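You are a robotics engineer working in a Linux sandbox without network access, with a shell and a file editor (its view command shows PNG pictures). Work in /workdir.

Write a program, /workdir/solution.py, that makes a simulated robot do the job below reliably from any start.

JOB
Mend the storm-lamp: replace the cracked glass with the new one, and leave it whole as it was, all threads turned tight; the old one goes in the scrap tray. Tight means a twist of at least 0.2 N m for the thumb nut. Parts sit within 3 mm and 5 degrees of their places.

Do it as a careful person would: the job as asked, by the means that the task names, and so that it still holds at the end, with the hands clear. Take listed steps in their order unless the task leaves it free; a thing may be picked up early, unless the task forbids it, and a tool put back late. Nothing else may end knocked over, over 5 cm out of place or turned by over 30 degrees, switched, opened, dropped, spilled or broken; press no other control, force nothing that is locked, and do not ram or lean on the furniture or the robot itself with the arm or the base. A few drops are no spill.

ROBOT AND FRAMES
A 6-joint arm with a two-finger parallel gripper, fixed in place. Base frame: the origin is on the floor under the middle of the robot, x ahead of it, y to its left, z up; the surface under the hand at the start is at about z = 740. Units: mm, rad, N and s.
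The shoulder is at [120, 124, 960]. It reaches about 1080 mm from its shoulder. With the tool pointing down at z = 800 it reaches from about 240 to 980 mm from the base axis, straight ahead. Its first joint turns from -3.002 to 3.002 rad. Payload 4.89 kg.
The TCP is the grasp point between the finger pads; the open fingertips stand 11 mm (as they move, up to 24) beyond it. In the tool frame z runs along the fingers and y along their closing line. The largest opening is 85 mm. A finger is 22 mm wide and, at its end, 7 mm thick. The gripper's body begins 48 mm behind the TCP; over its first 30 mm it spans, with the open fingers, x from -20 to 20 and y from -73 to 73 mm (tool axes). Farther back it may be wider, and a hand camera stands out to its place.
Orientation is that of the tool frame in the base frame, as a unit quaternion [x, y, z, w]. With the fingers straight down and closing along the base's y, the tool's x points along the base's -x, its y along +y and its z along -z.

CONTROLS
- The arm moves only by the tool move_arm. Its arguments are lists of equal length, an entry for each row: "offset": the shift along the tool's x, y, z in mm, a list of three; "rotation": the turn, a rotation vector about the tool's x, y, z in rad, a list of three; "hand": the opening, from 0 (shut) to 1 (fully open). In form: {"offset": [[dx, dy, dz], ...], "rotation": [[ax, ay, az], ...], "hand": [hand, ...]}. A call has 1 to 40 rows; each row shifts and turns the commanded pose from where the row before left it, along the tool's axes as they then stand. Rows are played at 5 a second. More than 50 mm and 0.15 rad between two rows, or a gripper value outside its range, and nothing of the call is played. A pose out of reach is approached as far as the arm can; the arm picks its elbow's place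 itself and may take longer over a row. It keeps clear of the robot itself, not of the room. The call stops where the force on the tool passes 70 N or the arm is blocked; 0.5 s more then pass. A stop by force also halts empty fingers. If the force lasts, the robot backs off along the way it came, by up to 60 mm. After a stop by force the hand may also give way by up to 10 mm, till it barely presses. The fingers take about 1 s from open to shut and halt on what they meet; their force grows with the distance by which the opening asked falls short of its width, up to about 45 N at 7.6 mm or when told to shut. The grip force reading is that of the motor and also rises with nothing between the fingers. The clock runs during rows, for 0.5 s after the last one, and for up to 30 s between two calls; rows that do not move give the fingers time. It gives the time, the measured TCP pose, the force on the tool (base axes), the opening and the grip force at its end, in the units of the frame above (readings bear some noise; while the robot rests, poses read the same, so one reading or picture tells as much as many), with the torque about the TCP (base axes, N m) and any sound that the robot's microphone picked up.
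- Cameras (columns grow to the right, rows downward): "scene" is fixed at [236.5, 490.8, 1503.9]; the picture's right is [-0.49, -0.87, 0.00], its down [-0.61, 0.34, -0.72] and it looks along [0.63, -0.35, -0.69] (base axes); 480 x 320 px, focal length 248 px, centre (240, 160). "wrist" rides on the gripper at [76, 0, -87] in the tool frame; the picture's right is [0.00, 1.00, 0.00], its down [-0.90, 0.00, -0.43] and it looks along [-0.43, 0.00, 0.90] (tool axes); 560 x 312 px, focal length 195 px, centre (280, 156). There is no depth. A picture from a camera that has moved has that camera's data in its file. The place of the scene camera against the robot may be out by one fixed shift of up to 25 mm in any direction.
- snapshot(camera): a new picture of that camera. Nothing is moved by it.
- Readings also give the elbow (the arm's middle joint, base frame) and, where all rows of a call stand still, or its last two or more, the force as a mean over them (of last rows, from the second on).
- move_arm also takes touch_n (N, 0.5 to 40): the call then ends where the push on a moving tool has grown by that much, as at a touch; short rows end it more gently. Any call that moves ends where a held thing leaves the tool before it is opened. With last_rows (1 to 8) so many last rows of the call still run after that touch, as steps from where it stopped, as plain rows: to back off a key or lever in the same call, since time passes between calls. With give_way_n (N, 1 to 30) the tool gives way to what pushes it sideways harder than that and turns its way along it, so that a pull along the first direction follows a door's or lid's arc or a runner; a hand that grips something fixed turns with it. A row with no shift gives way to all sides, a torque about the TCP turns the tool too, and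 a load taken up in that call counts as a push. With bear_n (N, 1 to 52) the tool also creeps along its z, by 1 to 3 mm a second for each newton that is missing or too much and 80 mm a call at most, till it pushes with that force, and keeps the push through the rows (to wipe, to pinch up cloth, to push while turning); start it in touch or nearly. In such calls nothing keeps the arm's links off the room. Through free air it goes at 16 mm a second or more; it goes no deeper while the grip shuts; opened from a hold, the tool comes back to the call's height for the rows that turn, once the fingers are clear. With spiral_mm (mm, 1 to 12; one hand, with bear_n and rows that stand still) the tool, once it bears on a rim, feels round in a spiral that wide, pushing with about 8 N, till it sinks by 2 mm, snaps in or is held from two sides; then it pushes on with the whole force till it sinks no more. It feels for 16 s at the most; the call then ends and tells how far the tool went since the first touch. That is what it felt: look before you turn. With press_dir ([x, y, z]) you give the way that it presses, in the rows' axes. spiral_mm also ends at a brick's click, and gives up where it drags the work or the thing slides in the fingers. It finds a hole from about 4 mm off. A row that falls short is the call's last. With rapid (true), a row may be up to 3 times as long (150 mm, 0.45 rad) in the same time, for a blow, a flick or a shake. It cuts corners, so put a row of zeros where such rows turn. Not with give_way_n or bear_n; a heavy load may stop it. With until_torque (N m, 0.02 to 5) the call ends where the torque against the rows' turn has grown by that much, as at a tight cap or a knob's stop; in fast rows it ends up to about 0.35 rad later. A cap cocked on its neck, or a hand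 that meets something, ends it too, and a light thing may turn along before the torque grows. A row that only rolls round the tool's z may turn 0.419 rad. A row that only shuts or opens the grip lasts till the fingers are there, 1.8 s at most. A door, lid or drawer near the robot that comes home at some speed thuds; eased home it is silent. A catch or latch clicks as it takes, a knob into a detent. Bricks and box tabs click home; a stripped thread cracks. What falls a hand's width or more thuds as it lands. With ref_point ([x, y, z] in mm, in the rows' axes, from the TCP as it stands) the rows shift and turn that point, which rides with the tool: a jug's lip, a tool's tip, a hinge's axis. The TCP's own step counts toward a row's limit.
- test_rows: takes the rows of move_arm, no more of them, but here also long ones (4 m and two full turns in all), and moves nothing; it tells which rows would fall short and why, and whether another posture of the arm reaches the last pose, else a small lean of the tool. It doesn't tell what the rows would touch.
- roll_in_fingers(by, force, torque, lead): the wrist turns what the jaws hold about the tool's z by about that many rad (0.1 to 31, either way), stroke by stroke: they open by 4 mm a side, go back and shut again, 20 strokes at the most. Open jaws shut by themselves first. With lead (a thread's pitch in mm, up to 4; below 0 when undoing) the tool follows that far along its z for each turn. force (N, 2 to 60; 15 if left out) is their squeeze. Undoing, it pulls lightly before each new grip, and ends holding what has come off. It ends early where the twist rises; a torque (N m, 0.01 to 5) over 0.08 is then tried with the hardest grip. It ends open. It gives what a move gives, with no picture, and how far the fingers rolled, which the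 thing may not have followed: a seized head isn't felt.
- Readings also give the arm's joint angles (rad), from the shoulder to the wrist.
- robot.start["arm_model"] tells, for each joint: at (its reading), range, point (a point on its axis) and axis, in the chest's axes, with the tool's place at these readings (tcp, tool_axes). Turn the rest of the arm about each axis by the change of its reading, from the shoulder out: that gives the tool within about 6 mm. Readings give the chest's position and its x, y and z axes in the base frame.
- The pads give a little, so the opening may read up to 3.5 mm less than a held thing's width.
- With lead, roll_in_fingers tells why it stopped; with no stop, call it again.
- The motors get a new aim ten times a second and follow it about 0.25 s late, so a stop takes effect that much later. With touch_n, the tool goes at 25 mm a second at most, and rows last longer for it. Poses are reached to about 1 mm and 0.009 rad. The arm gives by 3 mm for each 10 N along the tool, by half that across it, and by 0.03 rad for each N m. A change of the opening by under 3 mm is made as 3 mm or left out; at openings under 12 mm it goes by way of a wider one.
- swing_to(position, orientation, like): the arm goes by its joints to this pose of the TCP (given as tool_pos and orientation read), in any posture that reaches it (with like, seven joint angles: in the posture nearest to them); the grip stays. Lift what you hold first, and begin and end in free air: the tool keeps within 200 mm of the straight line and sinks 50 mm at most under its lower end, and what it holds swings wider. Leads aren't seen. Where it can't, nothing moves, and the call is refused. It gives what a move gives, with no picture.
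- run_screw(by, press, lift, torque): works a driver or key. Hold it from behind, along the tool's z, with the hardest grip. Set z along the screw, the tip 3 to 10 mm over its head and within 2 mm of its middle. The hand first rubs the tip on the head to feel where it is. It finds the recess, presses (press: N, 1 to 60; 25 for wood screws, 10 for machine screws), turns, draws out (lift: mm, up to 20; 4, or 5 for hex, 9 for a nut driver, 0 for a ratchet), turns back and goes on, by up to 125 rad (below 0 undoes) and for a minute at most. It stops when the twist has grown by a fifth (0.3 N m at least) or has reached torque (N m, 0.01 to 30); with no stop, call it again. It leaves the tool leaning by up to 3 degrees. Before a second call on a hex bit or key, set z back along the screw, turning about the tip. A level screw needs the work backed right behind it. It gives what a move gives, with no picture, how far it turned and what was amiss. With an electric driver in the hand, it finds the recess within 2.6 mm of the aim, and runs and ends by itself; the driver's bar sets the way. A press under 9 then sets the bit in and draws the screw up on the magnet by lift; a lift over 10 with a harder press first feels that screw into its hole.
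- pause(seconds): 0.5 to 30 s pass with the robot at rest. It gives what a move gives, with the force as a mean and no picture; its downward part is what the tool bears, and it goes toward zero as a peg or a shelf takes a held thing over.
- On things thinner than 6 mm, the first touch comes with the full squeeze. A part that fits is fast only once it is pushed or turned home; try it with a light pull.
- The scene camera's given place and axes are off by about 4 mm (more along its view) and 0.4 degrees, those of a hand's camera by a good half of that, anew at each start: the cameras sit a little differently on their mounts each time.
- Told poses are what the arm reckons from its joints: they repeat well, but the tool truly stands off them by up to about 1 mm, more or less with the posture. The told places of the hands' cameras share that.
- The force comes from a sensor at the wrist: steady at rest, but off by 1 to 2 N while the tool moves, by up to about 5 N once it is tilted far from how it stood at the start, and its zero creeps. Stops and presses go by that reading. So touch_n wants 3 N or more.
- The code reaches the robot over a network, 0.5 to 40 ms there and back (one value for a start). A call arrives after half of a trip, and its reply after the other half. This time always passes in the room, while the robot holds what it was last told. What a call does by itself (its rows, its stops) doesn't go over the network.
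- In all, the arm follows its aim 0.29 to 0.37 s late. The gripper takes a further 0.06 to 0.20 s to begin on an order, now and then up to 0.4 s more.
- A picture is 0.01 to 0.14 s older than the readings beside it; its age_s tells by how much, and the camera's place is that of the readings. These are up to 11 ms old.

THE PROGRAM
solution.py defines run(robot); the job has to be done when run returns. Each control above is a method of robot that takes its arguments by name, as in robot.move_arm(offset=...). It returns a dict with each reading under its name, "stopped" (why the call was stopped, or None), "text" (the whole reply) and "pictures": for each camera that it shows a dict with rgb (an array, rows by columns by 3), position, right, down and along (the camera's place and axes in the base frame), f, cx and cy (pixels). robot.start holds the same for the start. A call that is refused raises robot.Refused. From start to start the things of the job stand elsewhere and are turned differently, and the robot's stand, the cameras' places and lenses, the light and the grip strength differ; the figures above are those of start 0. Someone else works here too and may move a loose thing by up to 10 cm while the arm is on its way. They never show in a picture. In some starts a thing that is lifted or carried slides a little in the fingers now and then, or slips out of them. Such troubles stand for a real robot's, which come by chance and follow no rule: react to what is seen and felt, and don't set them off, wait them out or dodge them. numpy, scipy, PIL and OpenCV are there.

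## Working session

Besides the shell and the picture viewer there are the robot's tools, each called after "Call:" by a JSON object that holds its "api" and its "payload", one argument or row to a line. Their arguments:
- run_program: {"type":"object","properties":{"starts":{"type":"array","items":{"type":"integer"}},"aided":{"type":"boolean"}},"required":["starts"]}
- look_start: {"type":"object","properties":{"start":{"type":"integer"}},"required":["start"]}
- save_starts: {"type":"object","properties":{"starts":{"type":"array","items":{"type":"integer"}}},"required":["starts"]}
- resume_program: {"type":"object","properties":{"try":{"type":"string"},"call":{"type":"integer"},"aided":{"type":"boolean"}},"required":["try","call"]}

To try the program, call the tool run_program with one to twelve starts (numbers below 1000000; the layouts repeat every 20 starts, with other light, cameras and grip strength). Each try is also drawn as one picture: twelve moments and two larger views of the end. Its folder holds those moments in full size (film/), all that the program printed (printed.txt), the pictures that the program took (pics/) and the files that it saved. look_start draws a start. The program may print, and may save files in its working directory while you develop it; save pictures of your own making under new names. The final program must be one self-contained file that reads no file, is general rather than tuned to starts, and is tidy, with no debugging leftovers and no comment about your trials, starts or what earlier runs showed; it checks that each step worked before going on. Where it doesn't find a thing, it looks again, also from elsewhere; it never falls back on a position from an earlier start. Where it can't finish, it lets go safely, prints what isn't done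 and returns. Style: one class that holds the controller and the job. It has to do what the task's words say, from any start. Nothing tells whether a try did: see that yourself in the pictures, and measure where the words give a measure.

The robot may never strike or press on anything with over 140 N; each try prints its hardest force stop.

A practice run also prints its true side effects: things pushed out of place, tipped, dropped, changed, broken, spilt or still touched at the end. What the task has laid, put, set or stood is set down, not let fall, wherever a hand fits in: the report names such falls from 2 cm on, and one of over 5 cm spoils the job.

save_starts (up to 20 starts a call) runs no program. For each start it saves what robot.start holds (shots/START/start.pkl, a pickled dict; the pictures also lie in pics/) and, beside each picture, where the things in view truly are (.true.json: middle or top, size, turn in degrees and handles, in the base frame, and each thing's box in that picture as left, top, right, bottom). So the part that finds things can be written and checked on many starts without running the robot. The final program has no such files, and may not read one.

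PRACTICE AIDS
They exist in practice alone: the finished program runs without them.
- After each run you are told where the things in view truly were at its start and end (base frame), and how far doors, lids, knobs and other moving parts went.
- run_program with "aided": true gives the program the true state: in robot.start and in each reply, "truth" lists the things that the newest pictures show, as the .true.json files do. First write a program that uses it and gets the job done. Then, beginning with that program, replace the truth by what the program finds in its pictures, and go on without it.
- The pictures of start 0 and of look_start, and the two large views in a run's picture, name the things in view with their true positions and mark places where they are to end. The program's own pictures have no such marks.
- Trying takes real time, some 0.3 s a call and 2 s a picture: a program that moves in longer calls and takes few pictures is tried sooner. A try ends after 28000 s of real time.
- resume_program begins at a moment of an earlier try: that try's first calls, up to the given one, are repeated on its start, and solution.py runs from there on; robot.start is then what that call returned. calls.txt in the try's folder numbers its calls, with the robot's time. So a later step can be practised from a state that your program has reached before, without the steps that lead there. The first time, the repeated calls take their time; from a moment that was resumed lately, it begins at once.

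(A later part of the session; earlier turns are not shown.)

```bash
cd /workdir && wc -l src/*.py && cat src/c_job.py
```

```text
  285 src/a_shapes.py
  394 src/b_vision.py
  753 src/c_job.py
 1432 total
# ------------------------------------------------------------------ the job

LEAD = 1.0 / (2 * np.pi)
TIGHT = 0.33
STILL = np.zeros(3)
TURNS = np.arange(16) * np.pi / 8
STEEPEST = (-0.6, 1.1)
PECKS = [STILL] + [spin(z=step * np.pi / 3 + radius) @ (radius, 0, 0) for radius in (0.9, 1.7) for step in range(6)]
ASIDES = sorted(np.array(list(product(range(-90, 91, 30), range(-90, 91, 30), (0, 25, 60, 120)))), key=np.linalg.norm)


class LampMender:
    """The arm's controller and the job. A step that goes wrong raises RuntimeError and is tried again."""

    def __init__(self, robot):
        self.robot = robot
        self.take(robot.start)
        self.opening = FULLY_OPEN
        self.held = self.grasp = self.grey = self.room = None
        self.camera_fix, self.wide_views, self.failed_grips = np.eye(4), [], []

        # A part is pinched at a height over its foot, a depth beyond the TCP; gape is the opening around it.
        # entry is how far over its seat it stops when it misses, fair a good enough fit of its outline.
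        glass = dict(area=4500, fair=0.42, width=56, gape=FULLY_OPEN, pinch=82, depth=0, entry=8)
        hood = dict(area=5200, fair=0.65, width=44, gape=64, pinch=44, depth=-3, entry=16)
        nut = dict(area=520, fair=0.5, width=26.5, gape=38, pinch=12.5, depth=15.5, entry=6)
        self.base, self.tray = make_thing("base", BASE), make_thing("scrap tray", TRAY)
        self.old_glass = make_thing("cracked glass", OLD_GLASS, **glass)
        self.new_glass = make_thing("new glass", NEW_GLASS, **glass)
        self.hood = make_thing("hood", HOOD, **hood)
        self.nuts = [make_thing(name, NUT, **nut) for name in ("first nut", "second nut")]
        self.parts = [self.old_glass, self.new_glass, self.hood, *self.nuts]
        homes = [GLASS_SEAT * UP, GLASS_SEAT * UP, HOOD_SEAT * UP] + [(x, 0, THREAD_START) for x in ROD_PLACES]
        for part, home in zip(self.parts, homes):
            part.home, part.lost = pose_of(home), False
            part.has_arms, part.is_glass = part is self.hood, "glass" in part.name
        self.old_glass.seat, self.hood.seat = self.old_glass.home, self.hood.home
        for nut in self.nuts:
            nut.seat = pose_of((nut.home[0, 3], 0, NUT_SEAT))

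    def mend(self):
        steps = [("find the lamp", self.find_lamp), ("find the tray and the new glass", self.find_rest)]
        steps += [(f"take off the {part.name}", partial(self.take_off, part)) for part in (*self.nuts, self.hood)]
        steps += [("put the cracked glass in the scrap tray", self.scrap)]
        steps += [(f"fit the {part.name}", partial(self.install, part)) for part in (self.new_glass, self.hood)]
        steps += [(f"screw the {nut.name} tight", partial(self.screw_on, nut)) for nut in self.nuts]
        steps += [("check the lamp", self.inspect)]
        undone, stuck = [], False
        for words, step in steps:
            if stuck or not self.succeeds(words, step):
                undone.append(words)
                stuck = stuck or step != self.scrap or self.old_glass.seat is not None
        print(f"Not done: {'; '.join(undone)}." if undone else "The lamp is mended and the cracked glass is scrapped.")

    def succeeds(self, words, step):
        for _ in range(6):
            try:
                step()
                return True
            except (RuntimeError, self.robot.Refused) as setback:
                print(f"Setback ({words}): {setback}.")
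                self.recover()
        return False

    def recover(self):
        """Put down what is still in the hand, or back out with open fingers."""
        for _ in range(4):
            try:
                self.rows([STILL] * 5, [STILL] * 5)
                if self.held is not None and self.held.seat is None:
                    self.lift(self.top_below(self.held) + 25)
                    self.park()
                else:
                    self.let_go()
                return
            except (RuntimeError, self.robot.Refused) as setback:
                print(f"Setback (free the hand): {setback}.")

    # -------------------------------------------------------------- steps

    def find_lamp(self):
        """Find the lamp, measure it from close by and, with it, the camera's seat on the hand."""
        scene = self.robot.snapshot(camera="scene")["pictures"]["scene"]
        hint = spot_lamp([read_picture(scene, table_colour(scene["rgb"]))], TABLE)
        places = [] if hint is None else [hint[:3, 3]]
        for place in places + [np.array([600.0, y, TABLE]) for y in (0, 300, -300)]:
            self.wide_views = [self.overlook(place + (0, aside, 0), 470) for aside in (-150, 150, 0)]
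            lamp = spot_lamp(self.wide_views, TABLE)
            if lamp is not None:
                self.place_lamp(lamp @ pose_of(turn=spin(z=lamp_heading(self.wide_views, lamp))))
                if self.fit_lamp(self.wide_views, camera_slack=(2, 2, 3, 0.005, 0.005, 0.005)) > 0.5:
                    break
        else:
            raise RuntimeError("no lamp in sight")
        self.camera_fix = inverse(self.wide_views[0].told) @ self.wide_views[0].camera
        self.room = room_map(self.wide_views, TABLE, self.known())
        views = [self.look_from(tool_pose(carried(self.base.pose, (place, 0, height)), roll))
                 for place, height, roll in ((60, 240, 0.8), (60, 210, -2.34), (-60, 240, -0.8), (-60, 210, 2.34))]
        if self.fit_lamp(views, camera_slack=(3, 3, 5, 0.006, 0.006, 0.006)) < 0.65:
            raise RuntimeError("the lamp is not where it seemed to be")
        self.camera_fix = inverse(views[0].told) @ views[0].camera
        for view in self.wide_views:
            view.camera = view.told @ self.camera_fix

    def find_rest(self):
        self.find_tray()
        self.search(self.new_glass, self.base.pose[:3, 3])
        self.room = room_map(self.wide_views, TABLE, self.known())

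    def take_off(self, part):
        if part.lost:
            self.find_again(part)
        if part.seat is None:
            return self.make_ready(part)
        self.sight_lamp(part.home[0, 3])
        self.reach_for(part)
        if part is self.hood:
            self.grip(part)
        else:
            self.unscrew(part)
        self.lift(TABLE + ROD_TOP + 22)
        self.park()

    def scrap(self):
        glass = self.old_glass
        if glass.lost:
            self.find_again(glass)
        self.find_tray()
        if self.in_tray(glass):
            return
        if glass.seat is None:
            self.make_ready(glass)
        else:
            self.sight_lamp(0)
        over_tray = self.tray.pose @ pose_of((glass.pinch + 70) * UP)
        slant = next((slant for slant in (0, 0.25) if sum(
            reachable(over_tray @ pose_of(turn=pointing_down(turn, slant))) for turn in TURNS) > 3), 0.45)
        self.fetch(glass, slant)
        self.set_down(shifted(self.tray.pose, 4 * UP), 55)
        self.find_tray()
        if not self.in_tray(glass):
            glass.lost = True
            raise RuntimeError("the cracked glass is not in the tray")

    def install(self, part):
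        if part.lost:
            self.find_again(part)
        if part.seat is None:
            self.bring(part)
            self.let_go()
            self.confirm(part)

    def screw_on(self, nut):
        if nut.lost:
            self.find_again(nut)
        if nut.seat is None:
            self.bring(nut)
            self.open_to(nut.gape)
        else:
            self.confirm(nut)
            self.reach_for(nut)
        self.tighten(nut)
        self.let_go()
        nut.seat = pose_of((nut.home[0, 3], 0, NUT_SEAT))
        self.confirm(nut)

    def inspect(self):
        views = self.sight_lamp(0)
        for part in (self.hood, *self.nuts):
            if not self.sits(part, part.seat, views):
                raise RuntimeError(f"the {part.name} is not in its place")
        self.overlook(self.base.pose[:3, 3] - (120, 0, 0), 450)

    # -------------------------------------------------------------- threads

    def unscrew(self, nut):
        """Turn the nut between the open fingers off its thread; ends holding it."""
        for _ in range(12):
            self.new_grip(nut, ROLL_LIMIT)
            self.turn_nut(nut, -2 * ROLL_LIMIT, 0.4)
            if nut.seat[2, 3] >= THREAD_START and self.comes_free():
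                return
            self.open_to(nut.gape)
        raise RuntimeError("the nut does not come off")

    def comes_free(self):
        """Pull lightly on the held nut, and go back if the thread still holds it."""
        self.rows([STILL] * 3, [STILL] * 3)
        slack = self.reading["mean force"][2]
        self.rows([(0, 0, -0.5)] * 5 + [STILL] * 3, [STILL] * 8)
        if self.reading["mean force"][2] > min(slack, 0) - 2.5:
            return True
        self.rows([(0, 0, 2.5)], [STILL])
        return False

    def tighten(self, nut):
        """Run the nut between the open fingers down its thread and twist it tight."""
        zeros = []
        for _ in range(12):
            zeros.append(self.new_grip(nut, -ROLL_LIMIT))
            while (left := ROLL_LIMIT - roll_of(self.tool)) > 0.1:
                free_run = (nut.seat[2, 3] - NUT_SEAT - 0.4) / LEAD
                angle, pace = (min(left, free_run), 0.4) if free_run > 0.4 else (left, 0.12)
                if self.turn_nut(nut, angle, pace, until_torque=0.14) and self.twist_home(nut, np.mean(zeros)):
                    return
            self.open_to(nut.gape)
        nut.seat, nut.lost = None, True
        raise RuntimeError("the nut does not get tight")

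    def twist_home(self, nut, zero):
        """Turn on in small steps while the twist rises; tells whether it got to tight."""
        twists = []
        while roll_of(self.tool) < ROLL_LIMIT + 0.1:
            self.turn_nut(nut, 0.05, 0.05)
            twists.append(self.reading["wrist_torque"][2] - zero)
            if len(twists) >= 2 and np.mean(twists[-2:]) >= TIGHT:
                return True
            if len(twists) >= 4 and np.mean(twists[-3:]) < 0.06:
                break
        return False

    def new_grip(self, nut, roll):
        """Take the nut anew at one end of the wrist's range; returns what the torque reads with nothing held."""
        self.roll(roll - roll_of(self.tool), 0.4)
        self.settle(tool_pose(grip_on(nut, 0, 0)[:3, 3], roll), 0.7)
        zero = self.reading["wrist_torque"][2]
        self.grip(nut)
        return zero

    def turn_nut(self, nut, angle, pace, **options):
        """Turn the held nut and follow its thread; tells whether the turn was stopped."""
        before = roll_of(self.tool)
        stopped = self.roll(angle, pace, LEAD, **options)
        height = np.clip(nut.seat[2, 3] - LEAD * (roll_of(self.tool) - before), NUT_SEAT, THREAD_START)
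        nut.seat = pose_of((nut.home[0, 3], 0, height))
        self.place_lamp(self.base.pose)
        return stopped

    # -------------------------------------------------------------- handling

    def make_ready(self, part):
        """See to it that a loose part stands on the table where the fingers can take it from above."""
        for _ in range(5):
            if part.seat is not None or (lean(part.pose) < 0.05 and abs(part.pose[2, 3] - TABLE) < 2
                                         and reachable(shifted(tool_pose(part.pose[:3, 3], 0), 190 * UP))):
                return
            self.fetch(part, None)
            self.park()
        raise RuntimeError(f"the {part.name} will not stand")

    def fetch(self, part, slant=0.0):
        self.reach_for(part, slant)
        self.grip(part)
        self.lift(max(lowest(part), TABLE + BURNER_TOP if part.seat is not None else TABLE) + 25)

    def choose_grip(self, part, slant):
        """The best tool pose around a part: at a slant to its axis or, with none given, so that it can be righted."""
        if slant is not None:
            turns = (0, np.pi) if part.has_arms else TURNS
            return self.roomiest([grip_on(part, turn, slant) for turn in turns], part.gape, part)
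        ranked = []
        for pose in (end_for_end(part), part.pose) if part.is_glass else (part.pose,):
            part.pose = pose
            downhill = np.arctan2(pose[2, 1], pose[2, 0]) if 0.1 < lean(pose) < 3.0 else 0.0
            for turn, slant in product(downhill + TURNS, np.arange(-2.6, 2.65, 0.1)):
                tool = grip_on(part, turn, slant)
                if abs(tool[2, 1]) < 0.3 and STEEPEST[0] < np.arctan2(tool[2, 0], -tool[2, 2]) < STEEPEST[1]:
                    left = abs(slant - np.clip(slant, *STEEPEST))
                    cost = 20 * left + slant ** 2 * (left == 0) + tool[2, 0] ** 2 + 5 * abs(tool[2, 1])
                    ranked.append((cost + self.distrust(tool), tool, pose))
        for needed, (_, tool, part.pose) in product((10, 3), sorted(ranked, key=lambda entry: entry[0])):
            poses = poses_between(self.approach(part, tool), tool, 20)
            if (all(reachable(pose) and self.clearance(pose, part.gape, part) > needed for pose in poses)
                    and distance_to(part, carried(tool, hand_skin(round(part.gape)))).min() > 2):
                return tool
        raise RuntimeError(f"the fingers cannot get at the {part.name}")

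    def distrust(self, tool):
        """A cost for a grip that is like one which has failed."""
        return 15 * sum(apart(tool, other) < 20 and np.linalg.norm(turn_between(tool, other)) < 0.6
                        for other in self.failed_grips)

    @staticmethod
    def approach(part, tool):
        """A tool pose drawn back along the fingers until their tips are clear of a part."""
        nearest = carried(inverse(tool) @ part.pose, part.skin)[:, 2].min()
        return tool @ pose_of(min(nearest - 40, -5) * UP)

    def reach_for(self, part, slant=0.0):
        """Bring the open fingers around a part, looking on the way until it is seen to stand still."""
        leeway = 8 if part.is_glass and slant is None else 2.8
        for _ in range(8):
            goal, before = self.choose_grip(part, slant), part.pose
            self.spread(part.gape)
            self.travel(self.approach(part, goal))
            if not self.locate(part):
                self.search(part, middle_of(part))
                if slant is not None:
                    self.make_ready(part)
            elif apart(before, part.pose) < leeway:
                shift = part.pose @ inverse(before) if part.has_arms else pose_of((part.pose - before)[:3, 3])
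                self.close_in(part, shift @ goal)
                before = part.pose
                if self.locate(part) and apart(before, part.pose) < leeway:
                    part.pose = before
                    return
                self.back_out(part)
        raise RuntimeError(f"the {part.name} does not stay in one place")

    def close_in(self, part, goal):
< truncated lines 316-471 >
        nuts = [nut for nut in self.nuts if nut.seat is not None]
        pieces = BASE + [SimpleNamespace(**vars(part) | {"points": carried(nut.seat, part.points)})
                         for nut in nuts for part in NUT]
        lamp = SimpleNamespace(pieces=pieces, pose=self.base.pose, height=ROD_TOP)
        for reaches in ((10, 6, 4), (3, 2, 2)):
            quality = fit(lamp, views, self.known(self.base, *nuts), slack, reaches, **options)
            self.place_lamp(lamp.pose)
        return quality

    def views_of_lamp(self, place, height):
        self.spread(FULLY_OPEN)
        rolls = (0.8, -2.34) if roll_of(self.tool) > -0.8 else (-2.34, 0.8)
        return [self.look_from(tool_pose(carried(self.base.pose, (place, 0, height)), roll)) for roll in rolls]

    def sight_lamp(self, place):
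        """Measure the lamp from opposite sides of a place on the line through its rods."""
        for fair in (0.65, 0.55, 0.4):
            before = self.base.pose
            views = self.views_of_lamp(place, 245 if any(part.lost for part in self.parts) else 215)
            if self.fit_lamp(views) > fair and apart(before, self.base.pose) < 4:
                return views
            self.place_lamp(before)
            self.trace_lamp()
        raise RuntimeError("the lamp is not clearly in sight")

    def trace_lamp(self):
        """Find the lamp anew, for it may have been shifted and turned."""
        lamp = spot_lamp([self.overlook(self.base.pose[:3, 3], 450)], TABLE)
        if lamp is None:
            return
        lamp[:3, :3] = self.base.pose[:3, :3]
        self.place_lamp(lamp)
        views, results = self.views_of_lamp(0, 260), []
        for turn in np.arange(-15, 16) * 0.1:
            self.place_lamp(lamp @ pose_of(turn=spin(z=turn)))
            results.append((self.fit_lamp(views) - 0.01 * abs(turn), self.base.pose))
        self.place_lamp(max(results, key=lambda result: result[0])[1])

    def check_lamp(self, view):
        before = self.base.pose
        there = self.fit_lamp([view], (15, 15, 0, 0, 0, 0)) > 0.45 and apart(before, self.base.pose) < 2.5
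        self.place_lamp(before)
        if not there:
            raise RuntimeError("the lamp is no longer where it was")

    def find_tray(self):
        for aside in (0, 250, -250):
            if self.tray.pose is None:
                self.tray.pose = spot_tray(self.wide_views, TABLE, self.known())
            place = self.base.pose[:3, 3] + (0, aside, 0) if self.tray.pose is None else self.tray.pose[:3, 3]
            view = self.overlook(place, 400)
            self.wide_views.append(view)
            self.tray.pose = spot_tray([view], TABLE, self.known(self.tray, self.old_glass))
            if self.tray.pose is not None:
                return
        raise RuntimeError("no scrap tray in sight")

    def in_tray(self, part):
        return bool((abs(carried(inverse(self.tray.pose), middle_of(part))) < (50, 60, 70)).all())

    def locate(self, part):
        """Look at a part that should be in view and refine its pose; tells whether it is there."""
        view, before = self.look(), part.pose
        if part.seat is not None:
            self.check_lamp(view)
        elif fit(part, [view], self.known(part), STANDING) < part.fair * (1 if lean(before) < 0.1 else 0.6):
            part.pose = before
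            return False
        return True

    def find_again(self, part):
        """Find a part that was lost: on the lamp, if it was lost near it, else on the table."""
        near = middle_of(part)
        if np.linalg.norm((near - self.base.pose[:3, 3])[:2]) < 130:
            last, part.pose = part.pose, None
            try:
                views = self.sight_lamp(part.home[0, 3])
            finally:
                part.pose = last
            if self.sits(part, part.home, views):
                part.seat, part.lost = part.home, False
                return self.place_lamp(self.base.pose)
        self.search(part, near)

    def search(self, part, near):
        """Look for a part around a place, then over the whole table."""
        lamp, others, tried = self.base.pose[:3, 3], self.known(part), []
        part.pose, part.lost = pose_of((*near[:2], TABLE)), True
        aside = spin(z=len(self.wide_views)) @ (100, 0, 0)
        places = [(near + aside, 380), (near - aside, 380)]
        for place, height in places + [(lamp + (x, y, 0), 470) for x in (-120, 80) for y in (0, -300, 300)]:
            view = self.overlook(place, height)
            self.wide_views.append(view)
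            found = [place for place, _, _ in patches(view, part, others, TABLE + part.height / 2)
                     if map_at(self.room, place)[0] > -40]
            for place in sorted(found, key=lambda place: np.linalg.norm(place - near))[:3]:
                if all(np.linalg.norm(place - other) > 30 for other in tried) and self.examine(part, place):
                    part.lost = False
                    return
                tried.append(place)
        part.pose = pose_of((*near[:2], TABLE))
        raise RuntimeError(f"the {part.name} is nowhere in sight")

    def examine(self, part, place):
        """Look at a place from two sides for a part; tells whether it is there."""
        others = self.known(part)
        part.pose = pose_of((*place[:2], TABLE))
        above = np.array([*place[:2], self.top_below(part) + part.height + 70])
        aside = pose_of((35 if part.is_glass else 0, 0, 0))
        views = [self.look_from(tool_pose(above, roll) @ aside) for roll in (1.2, -1.2)]
        for pair in product(*[patches(view, part, others, place[2]) for view in views]):
            point, miss = meeting_point(views, [pixel for _, pixel, _ in pair])
            if miss < 15 and -45 < point[2] - TABLE < 220 and np.linalg.norm((point - place)[:2]) < 70:
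                if identify(part, views, others, point, [mask for _, _, mask in pair]) > 0.47:
                    if part.is_glass and part.pose[2, 2] < 0:
                        part.pose = end_for_end(part)
                    return True
        part.pose = pose_of((*place[:2], TABLE))
        return False

    def check_grasp(self):
        """See how the held part sits in the fingers; tells whether it has slid."""
        part, view = self.held, self.look()
        others, axes, expected = self.known(part), self.tool[:3, :3], part.pose
        results = []
        for sunk, tilt in product((0, 7, 15), (0, -0.15, 0.15)):
            part.pose = shifted(turned(expected, spin(*tilt * axes[:, 1]), self.tool[:3, 3]), sunk * axes[:, 2])
            results.append((fit(part, [view], others, (10, 0.5, 10, 0.02, 0.2, 0.2), axes=axes), part.pose))
        freely, pose = max(results, key=lambda result: result[0])
        part.pose = expected
        firmly = fit(part, [view], others, (2, 0.1, 0, 0, 0, 0.2 if part.has_arms else 0), (4, 3, 2, 2), axes)
        slid = freely > firmly + 0.15 or apart(expected, part.pose) > 2.5
        if slid:
            part.pose = pose
        self.grasp = inverse(self.tool) @ part.pose
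        return slid

    def sits(self, part, seat, views):
        """Whether the views show a part on a seat of the lamp."""
        before = part.pose
        wanted = part.pose = self.base.pose @ seat
        slack = (5, 5, 5, 0, 0, 0) if part.is_glass else (5, 5, 5, 0.05, 0.05, 0.1)
        quality = fit(part, views, self.known(part), slack)
        there = quality > part.fair and apart(wanted, part.pose) < 2.8 and lean(part.pose) < 0.08
        part.pose = before
        return there

    def confirm(self, part):
        self.place_lamp(self.base.pose)
        if not self.sits(part, part.seat, self.sight_lamp(part.home[0, 3])):
            part.seat, part.lost = None, True
            raise RuntimeError(f"the {part.name} does not sit right")

    # -------------------------------------------------------------- planning

    def gaps(self, tool, opening, ignored=None):
        """How far the hand at a pose keeps from each other thing; what it holds counts unless it is ignored."""
        points = hand_skin(round(opening))
        if self.held is not None and self.held is not ignored:
            points = np.vstack([points, carried(self.grasp, self.held.skin)])
        points = carried(tool, points)
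        heights, knuckles = points[:, 2] - TABLE, wrist_of(tool[:3, 3], tool[:3, 2])[1]
        return np.array([heights.min() + 12, knuckles[:, 2].min() - TABLE - 75,
                         (map_at(self.room, points) + heights / 5)[heights < 300].min(initial=99),
                         *[distance_to(thing, points).min() for thing in self.known(self.held, ignored)]])

    def clearance(self, tool, opening, ignored=None):
        return self.gaps(tool, opening, ignored).min()

    def roomiest(self, tools, opening, ignored, roll=None, hover=0):
        """Of some tool poses, one that can be reached, has room, and asks for little turning."""
        tools = [tool for tool in tools if reachable(tool) and reachable(shifted(tool, hover * UP))]
        if not tools:
            raise RuntimeError("the place is out of reach")
        roll = roll_of(self.tool) / 2 if roll is None else roll
        return max(tools, key=lambda tool: min(self.clearance(tool, opening, ignored), 16)
                   - abs(roll_of(tool) - roll) - self.distrust(tool))

    def plan_route(self, goal):
        """Corners of a short, low and clear way to a pose: up, across, perhaps round the lamp, and down."""
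        start, level = self.tool, max(self.tool[2, 3], goal[2, 3])

        def raised(pose, rise):
            return within_reach(shifted(pose, (level + rise - pose[2, 3]) * UP))

        if self.room is None:
            return [start, raised(start, 0), raised(goal, 0), goal]
        routes = [[start, goal]]
        for rise in (0, 25, 55, 90, 140, 210):
            first, last = raised(start, rise), raised(goal, rise)
            middle = blended(first, last, 0.5)
            routes.append([start, first, last, goal])
            for angle in TURNS[::2]:
                place = carried(self.base.pose, spin(z=angle) @ (160, 0, middle[2, 3] - TABLE))
                routes.append([start, first, tool_pose(place, roll_of(middle), middle[:3, 2]), last, goal])
        climbing = 0 if self.held is None else 4
        routes.sort(key=lambda route: sum(apart(*leg) for leg in pairwise(route))
                    + climbing * max(pose[2, 3] for pose in route))
        opening = self.reading["opening"]
        ends = [(end, self.gaps(end, opening) - 1.5) for end in (start, goal)]

        def clear(pose, needed):
            for end, gaps in ends:
                if np.linalg.norm((pose - end)[:2, 3]) < 40:
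                    needed = np.minimum(needed, gaps)
            return (reachable(pose) or apart(pose, start) < 60) and (self.gaps(pose, opening) >= needed).all()

        for margin, route in product((20, 10, 4), routes):
            if all(map(reachable, route[1:])) and all(
                    clear(pose, margin) for leg in pairwise(route) for pose in poses_between(*leg, 12, 0.2)):
                return route
        raise RuntimeError("there is no clear way")

    # -------------------------------------------------------------- moving

    def take(self, reading):
        self.reading = reading
        self.tool = pose_of(reading["tool_pos"], Rotation.from_quat(reading["orientation"]).as_matrix())

    def rows(self, offsets, rotations, **options):
        """Play rows; tells whether a touch or a twist that was asked for ended them."""
        for first in range(0, len(offsets), 40):
            shifts, turns = (np.array(rows[first:first + 40], float).tolist() for rows in (offsets, rotations))
            self.take(self.robot.move_arm(offset=shifts, rotation=turns,
                                          hand=[self.opening / FULLY_OPEN] * len(shifts), **options))
            stopped, part = self.reading["stopped"], self.held
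            if part is not None and part.seat is None:
                part.pose = self.tool @ self.grasp
                if self.reading["opening"] < part.width / 2 or "left the tool" in (stopped or ""):
                    self.held, self.opening, part.lost = None, part.gape, True
                    raise RuntimeError(f"the {part.name} has slipped out of the fingers")
            if stopped and options and "asked" in stopped:
                return True
            if stopped:
                raise RuntimeError(stopped)
        return False

    def play(self, poses, **options):
        steps = [inverse(before) @ after for before, after in pairwise([self.tool] + poses)]
        return self.rows([step[:3, 3] for step in steps], [turn_between(np.eye(4), step) for step in steps], **options)

    def move(self, goal, stride):
        self.play(poses_between(self.tool, goal, stride))

    def feel(self, goal, stride, force):
        """Move towards a pose until something pushes back; tells whether anything did."""
        return self.play(poses_between(self.tool, goal, stride), touch_n=force)

    def sink(self, depth, stride, force):
        return depth > 0 and self.feel(shifted(self.tool, -depth * UP), stride, force)

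    def settle(self, goal, tolerance):
        """Close in on a pose. The joints move in small jumps, so the last bit is made up only in part."""
        for _ in range(4):
            off = np.linalg.norm((goal - self.tool)[:3, 3] * (1, 1, 0.5))
            if off < tolerance and np.linalg.norm(turn_between(self.tool, goal)) < 0.006 + 0.006 * tolerance:
                return
            aim = blended(self.tool, goal, 0.6 if off < 1 else 1.0)
            self.play(poses_between(self.tool, aim, 8) + [aim])

    def travel(self, goal):
        poses = []
        for start, end in pairwise(self.plan_route(goal)):
            if apart(start, end) > 1 or np.linalg.norm(turn_between(start, end)) > 0.01:
                poses += poses_between(start, end, 45 if self.held is None else 25) + [end]
        self.play(poses)
        self.settle(goal, 2)

    def roll(self, angle, pace, lead=0.0, **options):
        count = max(int(np.ceil(abs(angle) / pace)), 1)
        return self.rows([lead * angle / count * UP] * count, [angle / count * UP] * count, **options)

    def spread(self, opening):
        """Set the empty fingers to an opening, rising first if they need more room for it."""
        if self.room is not None and abs(self.reading["opening"] - opening) > 3:
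            poses = [within_reach(shifted(self.tool, rise * UP)) for rise in range(0, 200, 20)]
            self.travel(next((pose for pose in poses if self.clearance(pose, opening) > 12), self.tool))
        self.open_to(opening)

    def open_to(self, opening):
        if self.held is not None or opening != self.opening or abs(self.reading["opening"] - opening) > 3:
            self.held, self.opening = None, opening
            self.rows([STILL], [STILL])


def run(robot):
    LampMender(robot).mend()
```

```bash
cd /workdir && python dev/summ.py '023_start15' | head -100; cat runs/023_start15/printed.txt | head -30
```

```text
023_start15   820 c442 p93   pecks new glass:1 hood:1 first nut:1 second nut:1 T ['0.31/0.38/0.44', '0.32/0.36/0.4'] minq lamp [0.72, 0.8] sits [0.62, 0.78] loc [0.69, 0.7] route [10.5, 10.5]
      Setback (screw the second nut tight): the second nut has slid in the fingers.
      Setback (screw the second nut tight): the second nut has slid in the fingers.
      Setback (screw the second nut tight): the second nut has slid in the fingers.
Setback (screw the second nut tight): the second nut has slid in the fingers.
Setback (screw the second nut tight): the second nut has slid in the fingers.
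Setback (screw the second nut tight): the second nut has slid in the fingers.
The lamp is mended and the cracked glass is scrapped.
```

```bash
cd /workdir && sed -n 314,475p src/c_job.py
```

```text
            self.back_out(part)
            raise RuntimeError(f"the fingers met something on the way to the {part.name}")
        self.settle(goal, 0.7)

    def grip(self, part):
        self.opening = 0.0
        self.rows([STILL], [STILL])
        if abs(self.reading["opening"] - part.width) > 3:
            self.failed_grips.append(self.tool)
            part.lost = part.seat is None
            self.open_to(part.gape)
            raise RuntimeError(f"the fingers missed the {part.name}")
        self.failed_grips.clear()
        self.held, self.grasp = part, inverse(self.tool) @ part.pose

    def lift(self, height):
        """Raise the held part straight up until its lowest point is at a height."""
        part = self.held
        part.seat, self.grasp = None, inverse(self.tool) @ part.pose
        for limit, stride in ((12, 3), (np.inf, 12)):
            if height > lowest(part) + 1:
                self.move(within_reach(shifted(self.tool, min(height - lowest(part), limit) * UP)), stride)

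    def park(self):
        """Stand the held part on a free spot of the table nearby."""
        part = self.held
        slanted = self.grasp[2, 2] > -0.95
        spots = np.c_[MAP_X.ravel(), MAP_Y.ravel()]
        room = self.room.ravel() - part.radius
        for thing in self.known(part):
            room = np.minimum(room, np.linalg.norm(spots - thing.pose[:2, 3], axis=1) - thing.radius - part.radius)
        from_shoulder = np.linalg.norm(spots - SHOULDER[:2], axis=1)
        cost = (np.linalg.norm(spots - part.pose[:2, 3], axis=1) + 0.5 * abs(from_shoulder - 480)
                + 5 * np.maximum((110 if slanted else 60) - room, 0) + 1000 * (abs(from_shoulder - 550) > 220))
        self.set_down(pose_of((*spots[cost.argmin()], TABLE)), 25)
        if lean(part.pose) > 0.05 or not self.locate(part):
            self.search(part, middle_of(part))

    def set_down(self, spot, hover):
        """Lower the held part onto a spot, as upright as the hand can bring it, and let go."""
        part, floor = self.held, spot[2, 3]

        def placings():
            slant = np.arctan2(self.grasp[0, 2], -self.grasp[2, 2])
            standing = pose_of(turn=spin(y=np.clip(slant, *STEEPEST) - slant)) @ upright(
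                pose_of(turn=pointing_down(0, slant)) @ self.grasp)
            standing[:3, 3] = 0
            standing[2, 3] = -carried(standing, part.skin)[:, 2].min()
            return [spot @ pose_of(turn=spin(z=turn)) @ standing @ inverse(self.grasp) for turn in TURNS]

        for _ in range(2):
            goal = self.roomiest(placings(), part.gape, part, hover=hover)
            self.travel(shifted(goal, hover * UP))
            if not self.check_grasp():
                break
        if not self.sink(lowest(part) - floor - 8, 5, 5):
            self.sink(16, 1.5, 4)
        for _ in range(2):
            if lowest(part) > floor + 2:
                self.sink(lowest(part) - floor + 5, 1.5, 4)
        self.let_go()
        if lean(part.pose) < 0.3:
            part.pose = pose_of((*part.pose[:2, 3], floor), upright(part.pose)[:3, :3])

    def bring(self, part):
        """Fetch a part and lower it onto its place on the lamp; ends holding it there."""
        self.make_ready(part)
        self.sight_lamp(part.home[0, 3])
        self.fetch(part)
        hover = (BURNER_TOP if part is self.new_glass else ROD_TOP) + 24 - part.home[2, 3]
        seats = [self.base.pose @ part.home @ pose_of(turn=spin(z=turn)) @ inverse(self.grasp)
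                 for turn in ((0, np.pi) if part.has_arms else TURNS)]
        seat = self.roomiest(seats, part.gape, part, roll=0.0) @ self.grasp
        across = self.base.pose[:3, 1] * -np.sign(self.base.pose[0, 1])
        for pecks in (PECKS[:7], PECKS):
            self.travel(shifted(seat, 150 * across + hover * UP) @ inverse(self.grasp))
            if self.check_grasp() and part is not self.hood:
                raise RuntimeError(f"the {part.name} has slid in the fingers")
            self.travel(shifted(seat, hover * UP) @ inverse(self.grasp))
            self.check_lamp(self.look())
            if self.insert(seat, pecks):
                part.seat = part.home
                self.place_lamp(self.base.pose)
                return
            self.lift(seat[2, 3] + hover)
        raise RuntimeError(f"the {part.name} does not go into its place")

    def insert(self, seat, pecks):
        """Lower the held part, trying a little to each side if it misses; tells whether it got down to the seat."""
        part = self.held
        self.settle(shifted(seat, (part.pose - seat)[2, 3] * UP) @ inverse(self.grasp), 0.8)
        if self.sink((part.pose - seat)[2, 3] - part.entry - 5, 3, 5):
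            return False
        for aside in pecks:
            self.settle(shifted(seat, aside + (part.entry + 3) * UP) @ inverse(self.grasp), 0.4)
            self.sink(part.entry + 7, 1.2, 4)
            if (part.pose - seat)[2, 3] < 2.6:
                return True
            self.lift(seat[2, 3] + part.entry + 3)
        return False

    def let_go(self):
        part = self.held
        self.open_to(self.opening if part is None else part.gape)
        self.back_out(part)

    def back_out(self, part):
        """Draw the open fingers back from around a part."""
        self.move(within_reach(self.tool @ pose_of(-25 * UP) if part is None else self.approach(part, self.tool)), 12)

    def top_below(self, part):
        """The height of whatever stands under or close around a part."""
        near = [thing for thing in self.known(part)
                if np.linalg.norm((thing.pose - part.pose)[:2, 3]) < thing.radius + part.radius]
        return max([TABLE] + [highest(thing) for thing in near])

    # -------------------------------------------------------------- looking

    def look(self):
        picture = self.robot.snapshot(camera="wrist")["pictures"]["wrist"]
        if self.grey is None:
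            self.grey = table_colour(picture["rgb"])
        view = read_picture(picture, self.grey)
        view.camera = view.told @ self.camera_fix
        fingers = [(finger, self.tool) for finger in finger_pieces(self.reading["opening"])]
        view.hand = grown(painted(view, fingers) >= 0, 2)
        return view

    def look_from(self, tool):
        """A view from a pose, or from the nearest one at which the hand has room."""
        if self.room is not None:
            poses = (within_reach(shifted(tool, shift)) for shift in ASIDES)
            tool = next((pose for pose in poses if self.clearance(pose, self.opening) > 10), shifted(tool, 300 * UP))
        self.travel(within_reach(tool))
        return self.look()

    def overlook(self, place, height):
        """A view straight down on a place from a height over the table."""
        self.spread(FULLY_OPEN)
        axes = pointing_down(0, 0.25)
        return self.look_from(pose_of((place[0] - 30, place[1], TABLE + height) - axes @ CAMERA_PLACE, axes))

    def known(self, *but):
        return [thing for thing in (self.base, self.tray, *self.parts)
                if thing.pose is not None and not any(thing is other for other in but)]

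    def place_lamp(self, pose):
        self.base.pose = pose
        for part in self.parts:
            if part.seat is not None:
                part.pose = pose @ part.seat

    def fit_lamp(self, views, slack=STANDING, **options):
        nuts = [nut for nut in self.nuts if nut.seat is not None]
        pieces = BASE + [SimpleNamespace(**vars(part) | {"points": carried(nut.seat, part.points)})
                         for nut in nuts for part in NUT]
        lamp = SimpleNamespace(pieces=pieces, pose=self.base.pose, height=ROD_TOP)
        for reaches in ((10, 6, 4), (3, 2, 2)):
            quality = fit(lamp, views, self.known(self.base, *nuts), slack, reaches, **options)
            self.place_lamp(lamp.pose)
        return quality
```

```bash
cd /workdir && grep -n "second nut\|Setback" runs/023_start15/log.txt | cut -c1-220 | tail -70; cat dev/log.py | head -120
```

```text
36:  148 c73 p18  > take_off second nut
38:  160 c78 p20   choose_grip second nut 0.0 (649.9 420.8 912.0 h-90.0 l180.0) roll -1.14 in part (0.0 0.0 28.0 h-180.0 l180.0) 
40:  166 c81 p21   locate second nut True (649.9 420.8 884.0 h90.0 l0.0) err[-0.1  0.8 -0. ] y-90.0 t0 [0.88, 0.89]
43:  172 c87 p22   locate second nut True (649.9 420.8 884.0 h90.0 l0.0) err[-0.1  0.8 -0. ] y-90.0 t0 [0.95, 0.96]
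44:  177 c89 p22   grip second nut o26.2 g37.9 F[1.4, -2.4, 0.8] 
45:  180 c90 p22   turn_nut second nut False by -5.70 z144.91 roll -2.85 T-0.02 F[2.7, -0.2, -0.9] 
46:  187 c93 p22   grip second nut o25.9 g37.5 F[1.6, -1.6, 0.7] 
47:  191 c94 p22   turn_nut second nut False by -5.70 z145.81 roll -2.85 T-0.04 F[-0.5, -3.7, 0.8] 
48:  197 c97 p22   grip second nut o26.2 g37.5 F[1.2, -2.0, 0.6] 
49:  201 c98 p22   turn_nut second nut False by -5.70 z146.72 roll -2.85 T-0.03 F[0.0, -0.8, 0.0] 
50:  209 c103 p22   grip second nut o26.2 g37.8 F[-0.4, 0.0, 0.8] 
51:  214 c104 p22   turn_nut second nut False by -5.70 z147.63 roll -2.85 T-0.04 F[0.3, -0.4, -3.2] 
52:  221 c107 p22   grip second nut o26.9 g37.7 F[0.4, -0.4, 0.4] 
53:  225 c108 p22   turn_nut second nut False by -5.70 z148.54 roll -2.85 T-0.03 F[-0.2, -0.7, -2.0] 
54:  232 c112 p22   grip second nut o26.9 g37.9 F[-0.1, -0.7, 0.4] 
55:  237 c113 p22   turn_nut second nut False by -5.70 z149.44 roll -2.85 T0.0 F[0.4, -0.8, -3.0] 
56:  245 c117 p22   grip second nut o26.9 g37.8 F[0.1, -0.3, 0.5] 
57:  249 c118 p22   turn_nut second nut False by -5.70 z150.00 roll -2.85 T-0.01 F[0.3, -0.2, -0.5] 
63:  267 c129 p24    locate second nut True (504.6 400.0 740.0 h14.1 l0.0) err[-0.4  0.  -0. ] y-39.0 t0 [1.0]
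164:  571 c296 p61  > screw_on second nut
166:  578 c300 p63   choose_grip second nut 0.0 (504.6 400.0 768.0 h-165.9 l180.0) roll 0.26 in part (0.0 0.0 28.0 h-180.0 l180.0) 
167:  583 c303 p64   locate second nut True (505.0 400.2 740.0 h15.0 l0.0) err[ 0.   0.2 -0. ] y-39.0 t0 [0.98]
169:  587 c307 p65   locate second nut True (504.8 400.2 740.0 h15.1 l0.0) err[-0.2  0.2 -0. ] y-39.0 t0 [0.97]
170:  589 c308 p65   grip second nut o26.9 g38.1 F[-0.6, -0.5, 0.6] 
172:Setback (screw the second nut tight): the second nut has slid in the fingers.
178:  605 c320 p68    locate second nut True (499.1 418.1 740.0 h48.3 l0.0) err[ 0.1  0.1 -0. ] y-8.0 t0 [1.0]
179:  605 c320 p68  > screw_on second nut
181:  616 c325 p70   choose_grip second nut 0.0 (499.1 418.1 768.0 h-86.7 l180.0) roll -1.09 in part (0.0 0.0 28.0 h-135.0 l180.0) 
182:  622 c328 p71   locate second nut True (498.8 418.0 740.0 h48.9 l0.0) err[-0.2  0.  -0. ] y-8.0 t0 [0.96]
184:  624 c330 p72   locate second nut True (498.8 418.1 740.0 h49.4 l0.0) err[-0.2  0.1 -0. ] y-8.0 t0 [0.94]
185:  626 c331 p72   grip second nut o26.2 g37.2 F[-0.5, -0.7, 0.4] 
187:Setback (screw the second nut tight): the second nut has slid in the fingers.
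193:  642 c343 p75    locate second nut True (499.8 419.6 740.0 h-3.1 l0.0) err[-0.2  0.6  0. ] y-56.0 t0 [1.0]
194:  642 c343 p75  > screw_on second nut
196:  654 c348 p77   choose_grip second nut 0.0 (499.8 419.6 768.0 h-93.1 l180.0) roll -0.98 in part (0.0 -0.0 28.0 h-90.0 l180.0) 
197:  659 c351 p78   locate second nut True (499.6 419.6 740.0 h-1.5 l0.0) err[-0.4  0.6 -0. ] y-56.0 t0 [0.98]
199:  664 c355 p79   locate second nut True (499.7 419.6 740.0 h-2.5 l0.0) err[-0.3  0.6 -0. ] y-56.0 t0 [0.97]
200:  665 c356 p79   grip second nut o26.9 g37.7 F[0.4, -0.9, 0.3] 
202:Setback (screw the second nut tight): the second nut has slid in the fingers.
208:  682 c368 p82    locate second nut True (498.1 418.9 740.0 h-45.5 l0.0) err[0.1 0.9 0. ] y-98.0 t0 [1.0]
209:  682 c368 p82  > screw_on second nut
211:  693 c373 p84   choose_grip second nut 0.0 (498.1 418.9 768.0 h-90.5 l180.0) roll -1.02 in part (0.0 0.0 28.0 h-45.0 l180.0) 
212:  699 c376 p85   locate second nut True (497.9 418.7 740.0 h-43.6 l0.0) err[-0.1  0.7 -0. ] y-98.0 t0 [0.96]
214:  702 c379 p86   locate second nut True (498.0 419.0 740.0 h-40.7 l0.0) err[ 0.  1. -0.] y-98.0 t0 [0.97]
215:  704 c380 p86   grip second nut o26.9 g38.2 F[0.0, -0.7, 0.9] 
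222:  722 c392 p88   grip second nut o26.2 g37.4 F[0.0, -0.9, 0.3] 
223:  726 c393 p88   turn_nut second nut False by 5.70 z149.09 roll 2.85 T0.05 F[-0.6, -0.6, 0.5] 
224:  732 c396 p88   grip second nut o26.9 g37.7 F[-0.9, -1.8, 0.8] 
225:  736 c397 p88   turn_nut second nut False by 5.70 z148.18 roll 2.85 T0.05 F[-0.6, -0.5, 0.8] 
226:  743 c400 p88   grip second nut o26.9 g38.1 F[-0.2, -1.3, 0.9] 
227:  746 c401 p88   turn_nut second nut False by 5.70 z147.28 roll 2.84 T0.04 F[-0.2, -0.7, 2.9] 
228:  754 c405 p88   grip second nut o26.9 g37.6 F[0.5, -1.1, 0.7] 
229:  757 c406 p88   turn_nut second nut False by 5.70 z146.37 roll 2.85 T0.05 F[-0.1, -1.5, 2.6] 
230:  765 c410 p88   grip second nut o26.9 g37.6 F[0.2, -0.9, 0.9] 
231:  769 c411 p88   turn_nut second nut False by 5.70 z145.47 roll 2.85 T0.03 F[-0.8, -0.5, 2.2] 
232:  775 c414 p88   grip second nut o26.9 g38.0 F[0.0, -0.9, 0.2] 
233:  779 c415 p88   turn_nut second nut False by 5.70 z144.56 roll 2.85 T0.06 F[0.4, -0.3, 3.0] 
234:  786 c419 p88   grip second nut o26.2 g37.7 F[-0.2, -0.8, 0.5] 
235:  787 c420 p88   turn_nut second nut False by 0.99 z144.40 roll -1.86 T0.05 F[-0.8, -1.3, 0.3] 
236:  792 c421 p88   turn_nut second nut True by 4.71 z144.05 roll 0.33 T-0.14 F[-0.7, -0.2, 0.7] 
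237:  793 c422 p88   turn_nut second nut False by 0.05 z144.05 roll 0.36 T0.18 F[-0.1, -0.7, 0.2] 
238:  794 c423 p88   turn_nut second nut False by 0.05 z144.04 roll 0.41 T0.25 F[-0.9, -0.6, 0.3] 
239:  794 c424 p88   turn_nut second nut False by 0.05 z144.03 roll 0.46 T0.24 F[0.1, 0.1, 0.9] 
240:  796 c425 p88   turn_nut second nut False by 0.05 z144.02 roll 0.50 T0.25 F[-0.4, -0.9, 0.0] 
241:  796 c426 p88   turn_nut second nut False by 0.05 z144.02 roll 0.55 T0.32 F[-0.2, -1.3, 0.3] 
242:  797 c427 p88   turn_nut second nut False by 0.05 z144.01 roll 0.60 T0.36 F[-0.1, -0.7, -0.1] 
243:  798 c428 p88   turn_nut second nut False by 0.05 z144.00 roll 0.65 T0.4 F[-0.2, -1.8, 1.3] 
246:  811 c436 p90   sits second nut True (60.0 0.1 143.5 h0.9 l0.8) err[0.5 0.9 0. ] y-116.0 t0 [0.78]
251:  818 c440 p92   sits second nut True (60.3 -0.1 143.6 h-0.4 l0.5) err[0.2 0.6 0. ] y-116.0 t0 [0.8]
# ---- development logging
import time as _time, pickle as _pickle
np.set_printoptions(precision=1, suppress=True, linewidth=200)
_F = open('log.txt', 'w'); _print = print
def print(*a, **k):
    if 'file' not in k: _print(*a, file=_F, flush=True)
    _print(*a, **k)
_D = {'depth': 0, 'pics': 0, 'calls': 0, 'truth': [], 'fits': []}
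def _p(pose):
    return 'None' if pose is None else '(%.1f %.1f %.1f h%.1f l%.1f)' % (*pose[:3, 3], np.degrees(heading(pose)), np.degrees(lean(pose)))
def _true(part):
    key = {'base': 'base', 'hood': 'hood', 'first nut': 'nut', 'second nut': 'nut', 'new glass': 'new', 'cracked glass': 'cracked', 'scrap tray': 'tray'}[part.name]
    c = [t for t in _D['truth'] if key in t['name']]
    if not c or part.pose is None: return ''
    t = min(c, key=lambda t: np.linalg.norm(np.array(t.get('centre', t.get('top'))) - middle_of(part)))
    return ' err%s y%s t%s' % (middle_of(part) - t.get('centre', t.get('top')), t['yaw'], t.get('tilt'))
def _say(self, *words): print('%5.0f c%d p%d' % (self.reading['clock'], _D['calls'], _D['pics']), ' ' * _D['depth'], *words, flush=True, file=_F)
_fit = fit
def fit(thing, *a, **k):
    q = _fit(thing, *a, **k); _D['fits'].append(round(float(q), 2)); _D['last'] = thing.pose; return q
def _wrap(name, after=None, before=False):
    inner = getattr(LampMender, name)
    def outer(self, *a, **k):
        names = [x.name for x in a if hasattr(x, 'name')]
        if before: _say(self, '>', name, *names)
        _D['depth'] += before; n = len(_D['fits'])
        try: r = inner(self, *a, **k)
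        finally: _D['depth'] -= before
        if after: _say(self, name, *names, after(self, a, r), _D['fits'][n:][-10:] or '')
        return r
    setattr(LampMender, name, outer)
for _n in ('find_lamp', 'find_rest', 'take_off', 'scrap', 'install', 'screw_on', 'inspect', 'recover', 'search', 'find_again', 'park', 'trace_lamp'):
    _wrap(_n, None, True)
_wrap('fit_lamp', lambda s, a, r: 'n%d %s%s' % (len(a[0]), _p(s.base.pose), _true(s.base)))
_wrap('locate', lambda s, a, r: '%s %s%s' % (r, _p(a[0].pose), _true(a[0])))
_wrap('examine', lambda s, a, r: '%s at %s %s%s' % (r, a[1], _p(a[0].pose), _true(a[0])))
_wrap('sits', lambda s, a, r: '%s %s%s' % (r, _p(inverse(s.base.pose) @ _D['last']), _true(a[0])))
_wrap('choose_grip', lambda s, a, r: '%s %s roll %.2f in part %s' % (a[1], _p(r), roll_of(r), _p(inverse(a[0].pose) @ r)))
_wrap('insert', lambda s, a, r: r)
_wrap('find_tray', lambda s, a, r: _p(s.tray.pose) + _true(s.tray))
_wrap('check_grasp', lambda s, a, r: '%s %s%s' % (r, _p(pose_of(turn=np.diag([-1., 1, -1])) @ s.grasp), _true(s.held)))
_wrap('feel', lambda s, a, r: '%s %s F%s' % (r, _p(s.held.pose if s.held else s.tool), s.reading['ft_force']))
_wrap('grip', lambda s, a, r: 'o%s g%s F%s' % (s.reading['opening'], s.reading['grip_force'], s.reading['ft_force']))
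_wrap('turn_nut', lambda s, a, r: '%s by %.2f z%.2f roll %.2f T%s F%s' % (r, a[1], a[0].seat[2, 3], roll_of(s.tool), s.reading['wrist_torque'][2], s.reading['ft_force']))
_wrap('comes_free', lambda s, a, r: '%s %s' % (r, s.reading.get('mean force')))
def _route(s, a, r):
    if s.room is None: return ''
    g = np.array([s.gaps(p, s.reading['opening']) for leg in pairwise(r) for p in poses_between(*leg, 6, 0.1)])
    names = ['table', 'knuckle', 'room'] + [t.name for t in s.known(s.held)]
    return 'n%d top %.0f min %.1f %s' % (len(r), max(p[2, 3] for p in r), g.min(), names[g.min(axis=0).argmin()])
def _plan(self, goal, inner=LampMender.plan_route):
    r = inner(self, goal); t = _route(self, 0, r)
    if t and float(t.split()[4]) < 12: _say(self, 'route', t)
    return r
LampMender.plan_route = _plan
_play = LampMender.play
def _settle(self, goal, tol, inner=LampMender.settle):
    seq = []
    def note(): seq.append('%s/%d' % (self.tool[:3, 3] - goal[:3, 3], 1000 * np.linalg.norm(turn_between(self.tool, goal))))
    def play(*a, **k):
        r = _play(self, *a, **k); note(); return r
    note(); self.play = play
    try: inner(self, goal, tol)
    finally: del self.play
    if tol < 0.5 or len(seq) > 4: _say(self, 'settle', tol, *seq)
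LampMender.settle = _settle
_look = LampMender.look
def _look2(self):
    v = _look(self); _D['log'].append(('look', _D['pics'], self.reading['opening'], self.tool, self.camera_fix, {t.name: (t.pose, t.seat) for t in self.known()}, _D['truth']))
    _pickle.dump(_D['log'], open('log.pkl', 'wb')); return v
LampMender.look = _look2
_D['log'] = []
class _Spy:
    def __init__(s, robot): s.r = robot; s.start = robot.start; s.Refused = robot.Refused
    def snapshot(s, **k):
        r = s.r.snapshot(**k); _D['pics'] += 1; _D['calls'] += 1; _D['truth'] = r.get('truth', []); return r
    def move_arm(s, **k):
        r = s.r.move_arm(**k); _D['calls'] += 1
        odd = [x for x in r if 'sound' in x or 'reach' in x or 'short' in x]
        if odd or 'left' in (r['stopped'] or ''): print('   !!', [str(r[x])[:90] for x in odd], r['clock'], r['tool_pos'], (r['stopped'] or '')[:50], file=_F)
        return r
def run(robot):
    m = LampMender(_Spy(robot)); t = _time.process_time()
    m.mend(); _say(m, 'end cpu %.0f' % (_time.process_time() - t), 'fix', _p(m.camera_fix))
```

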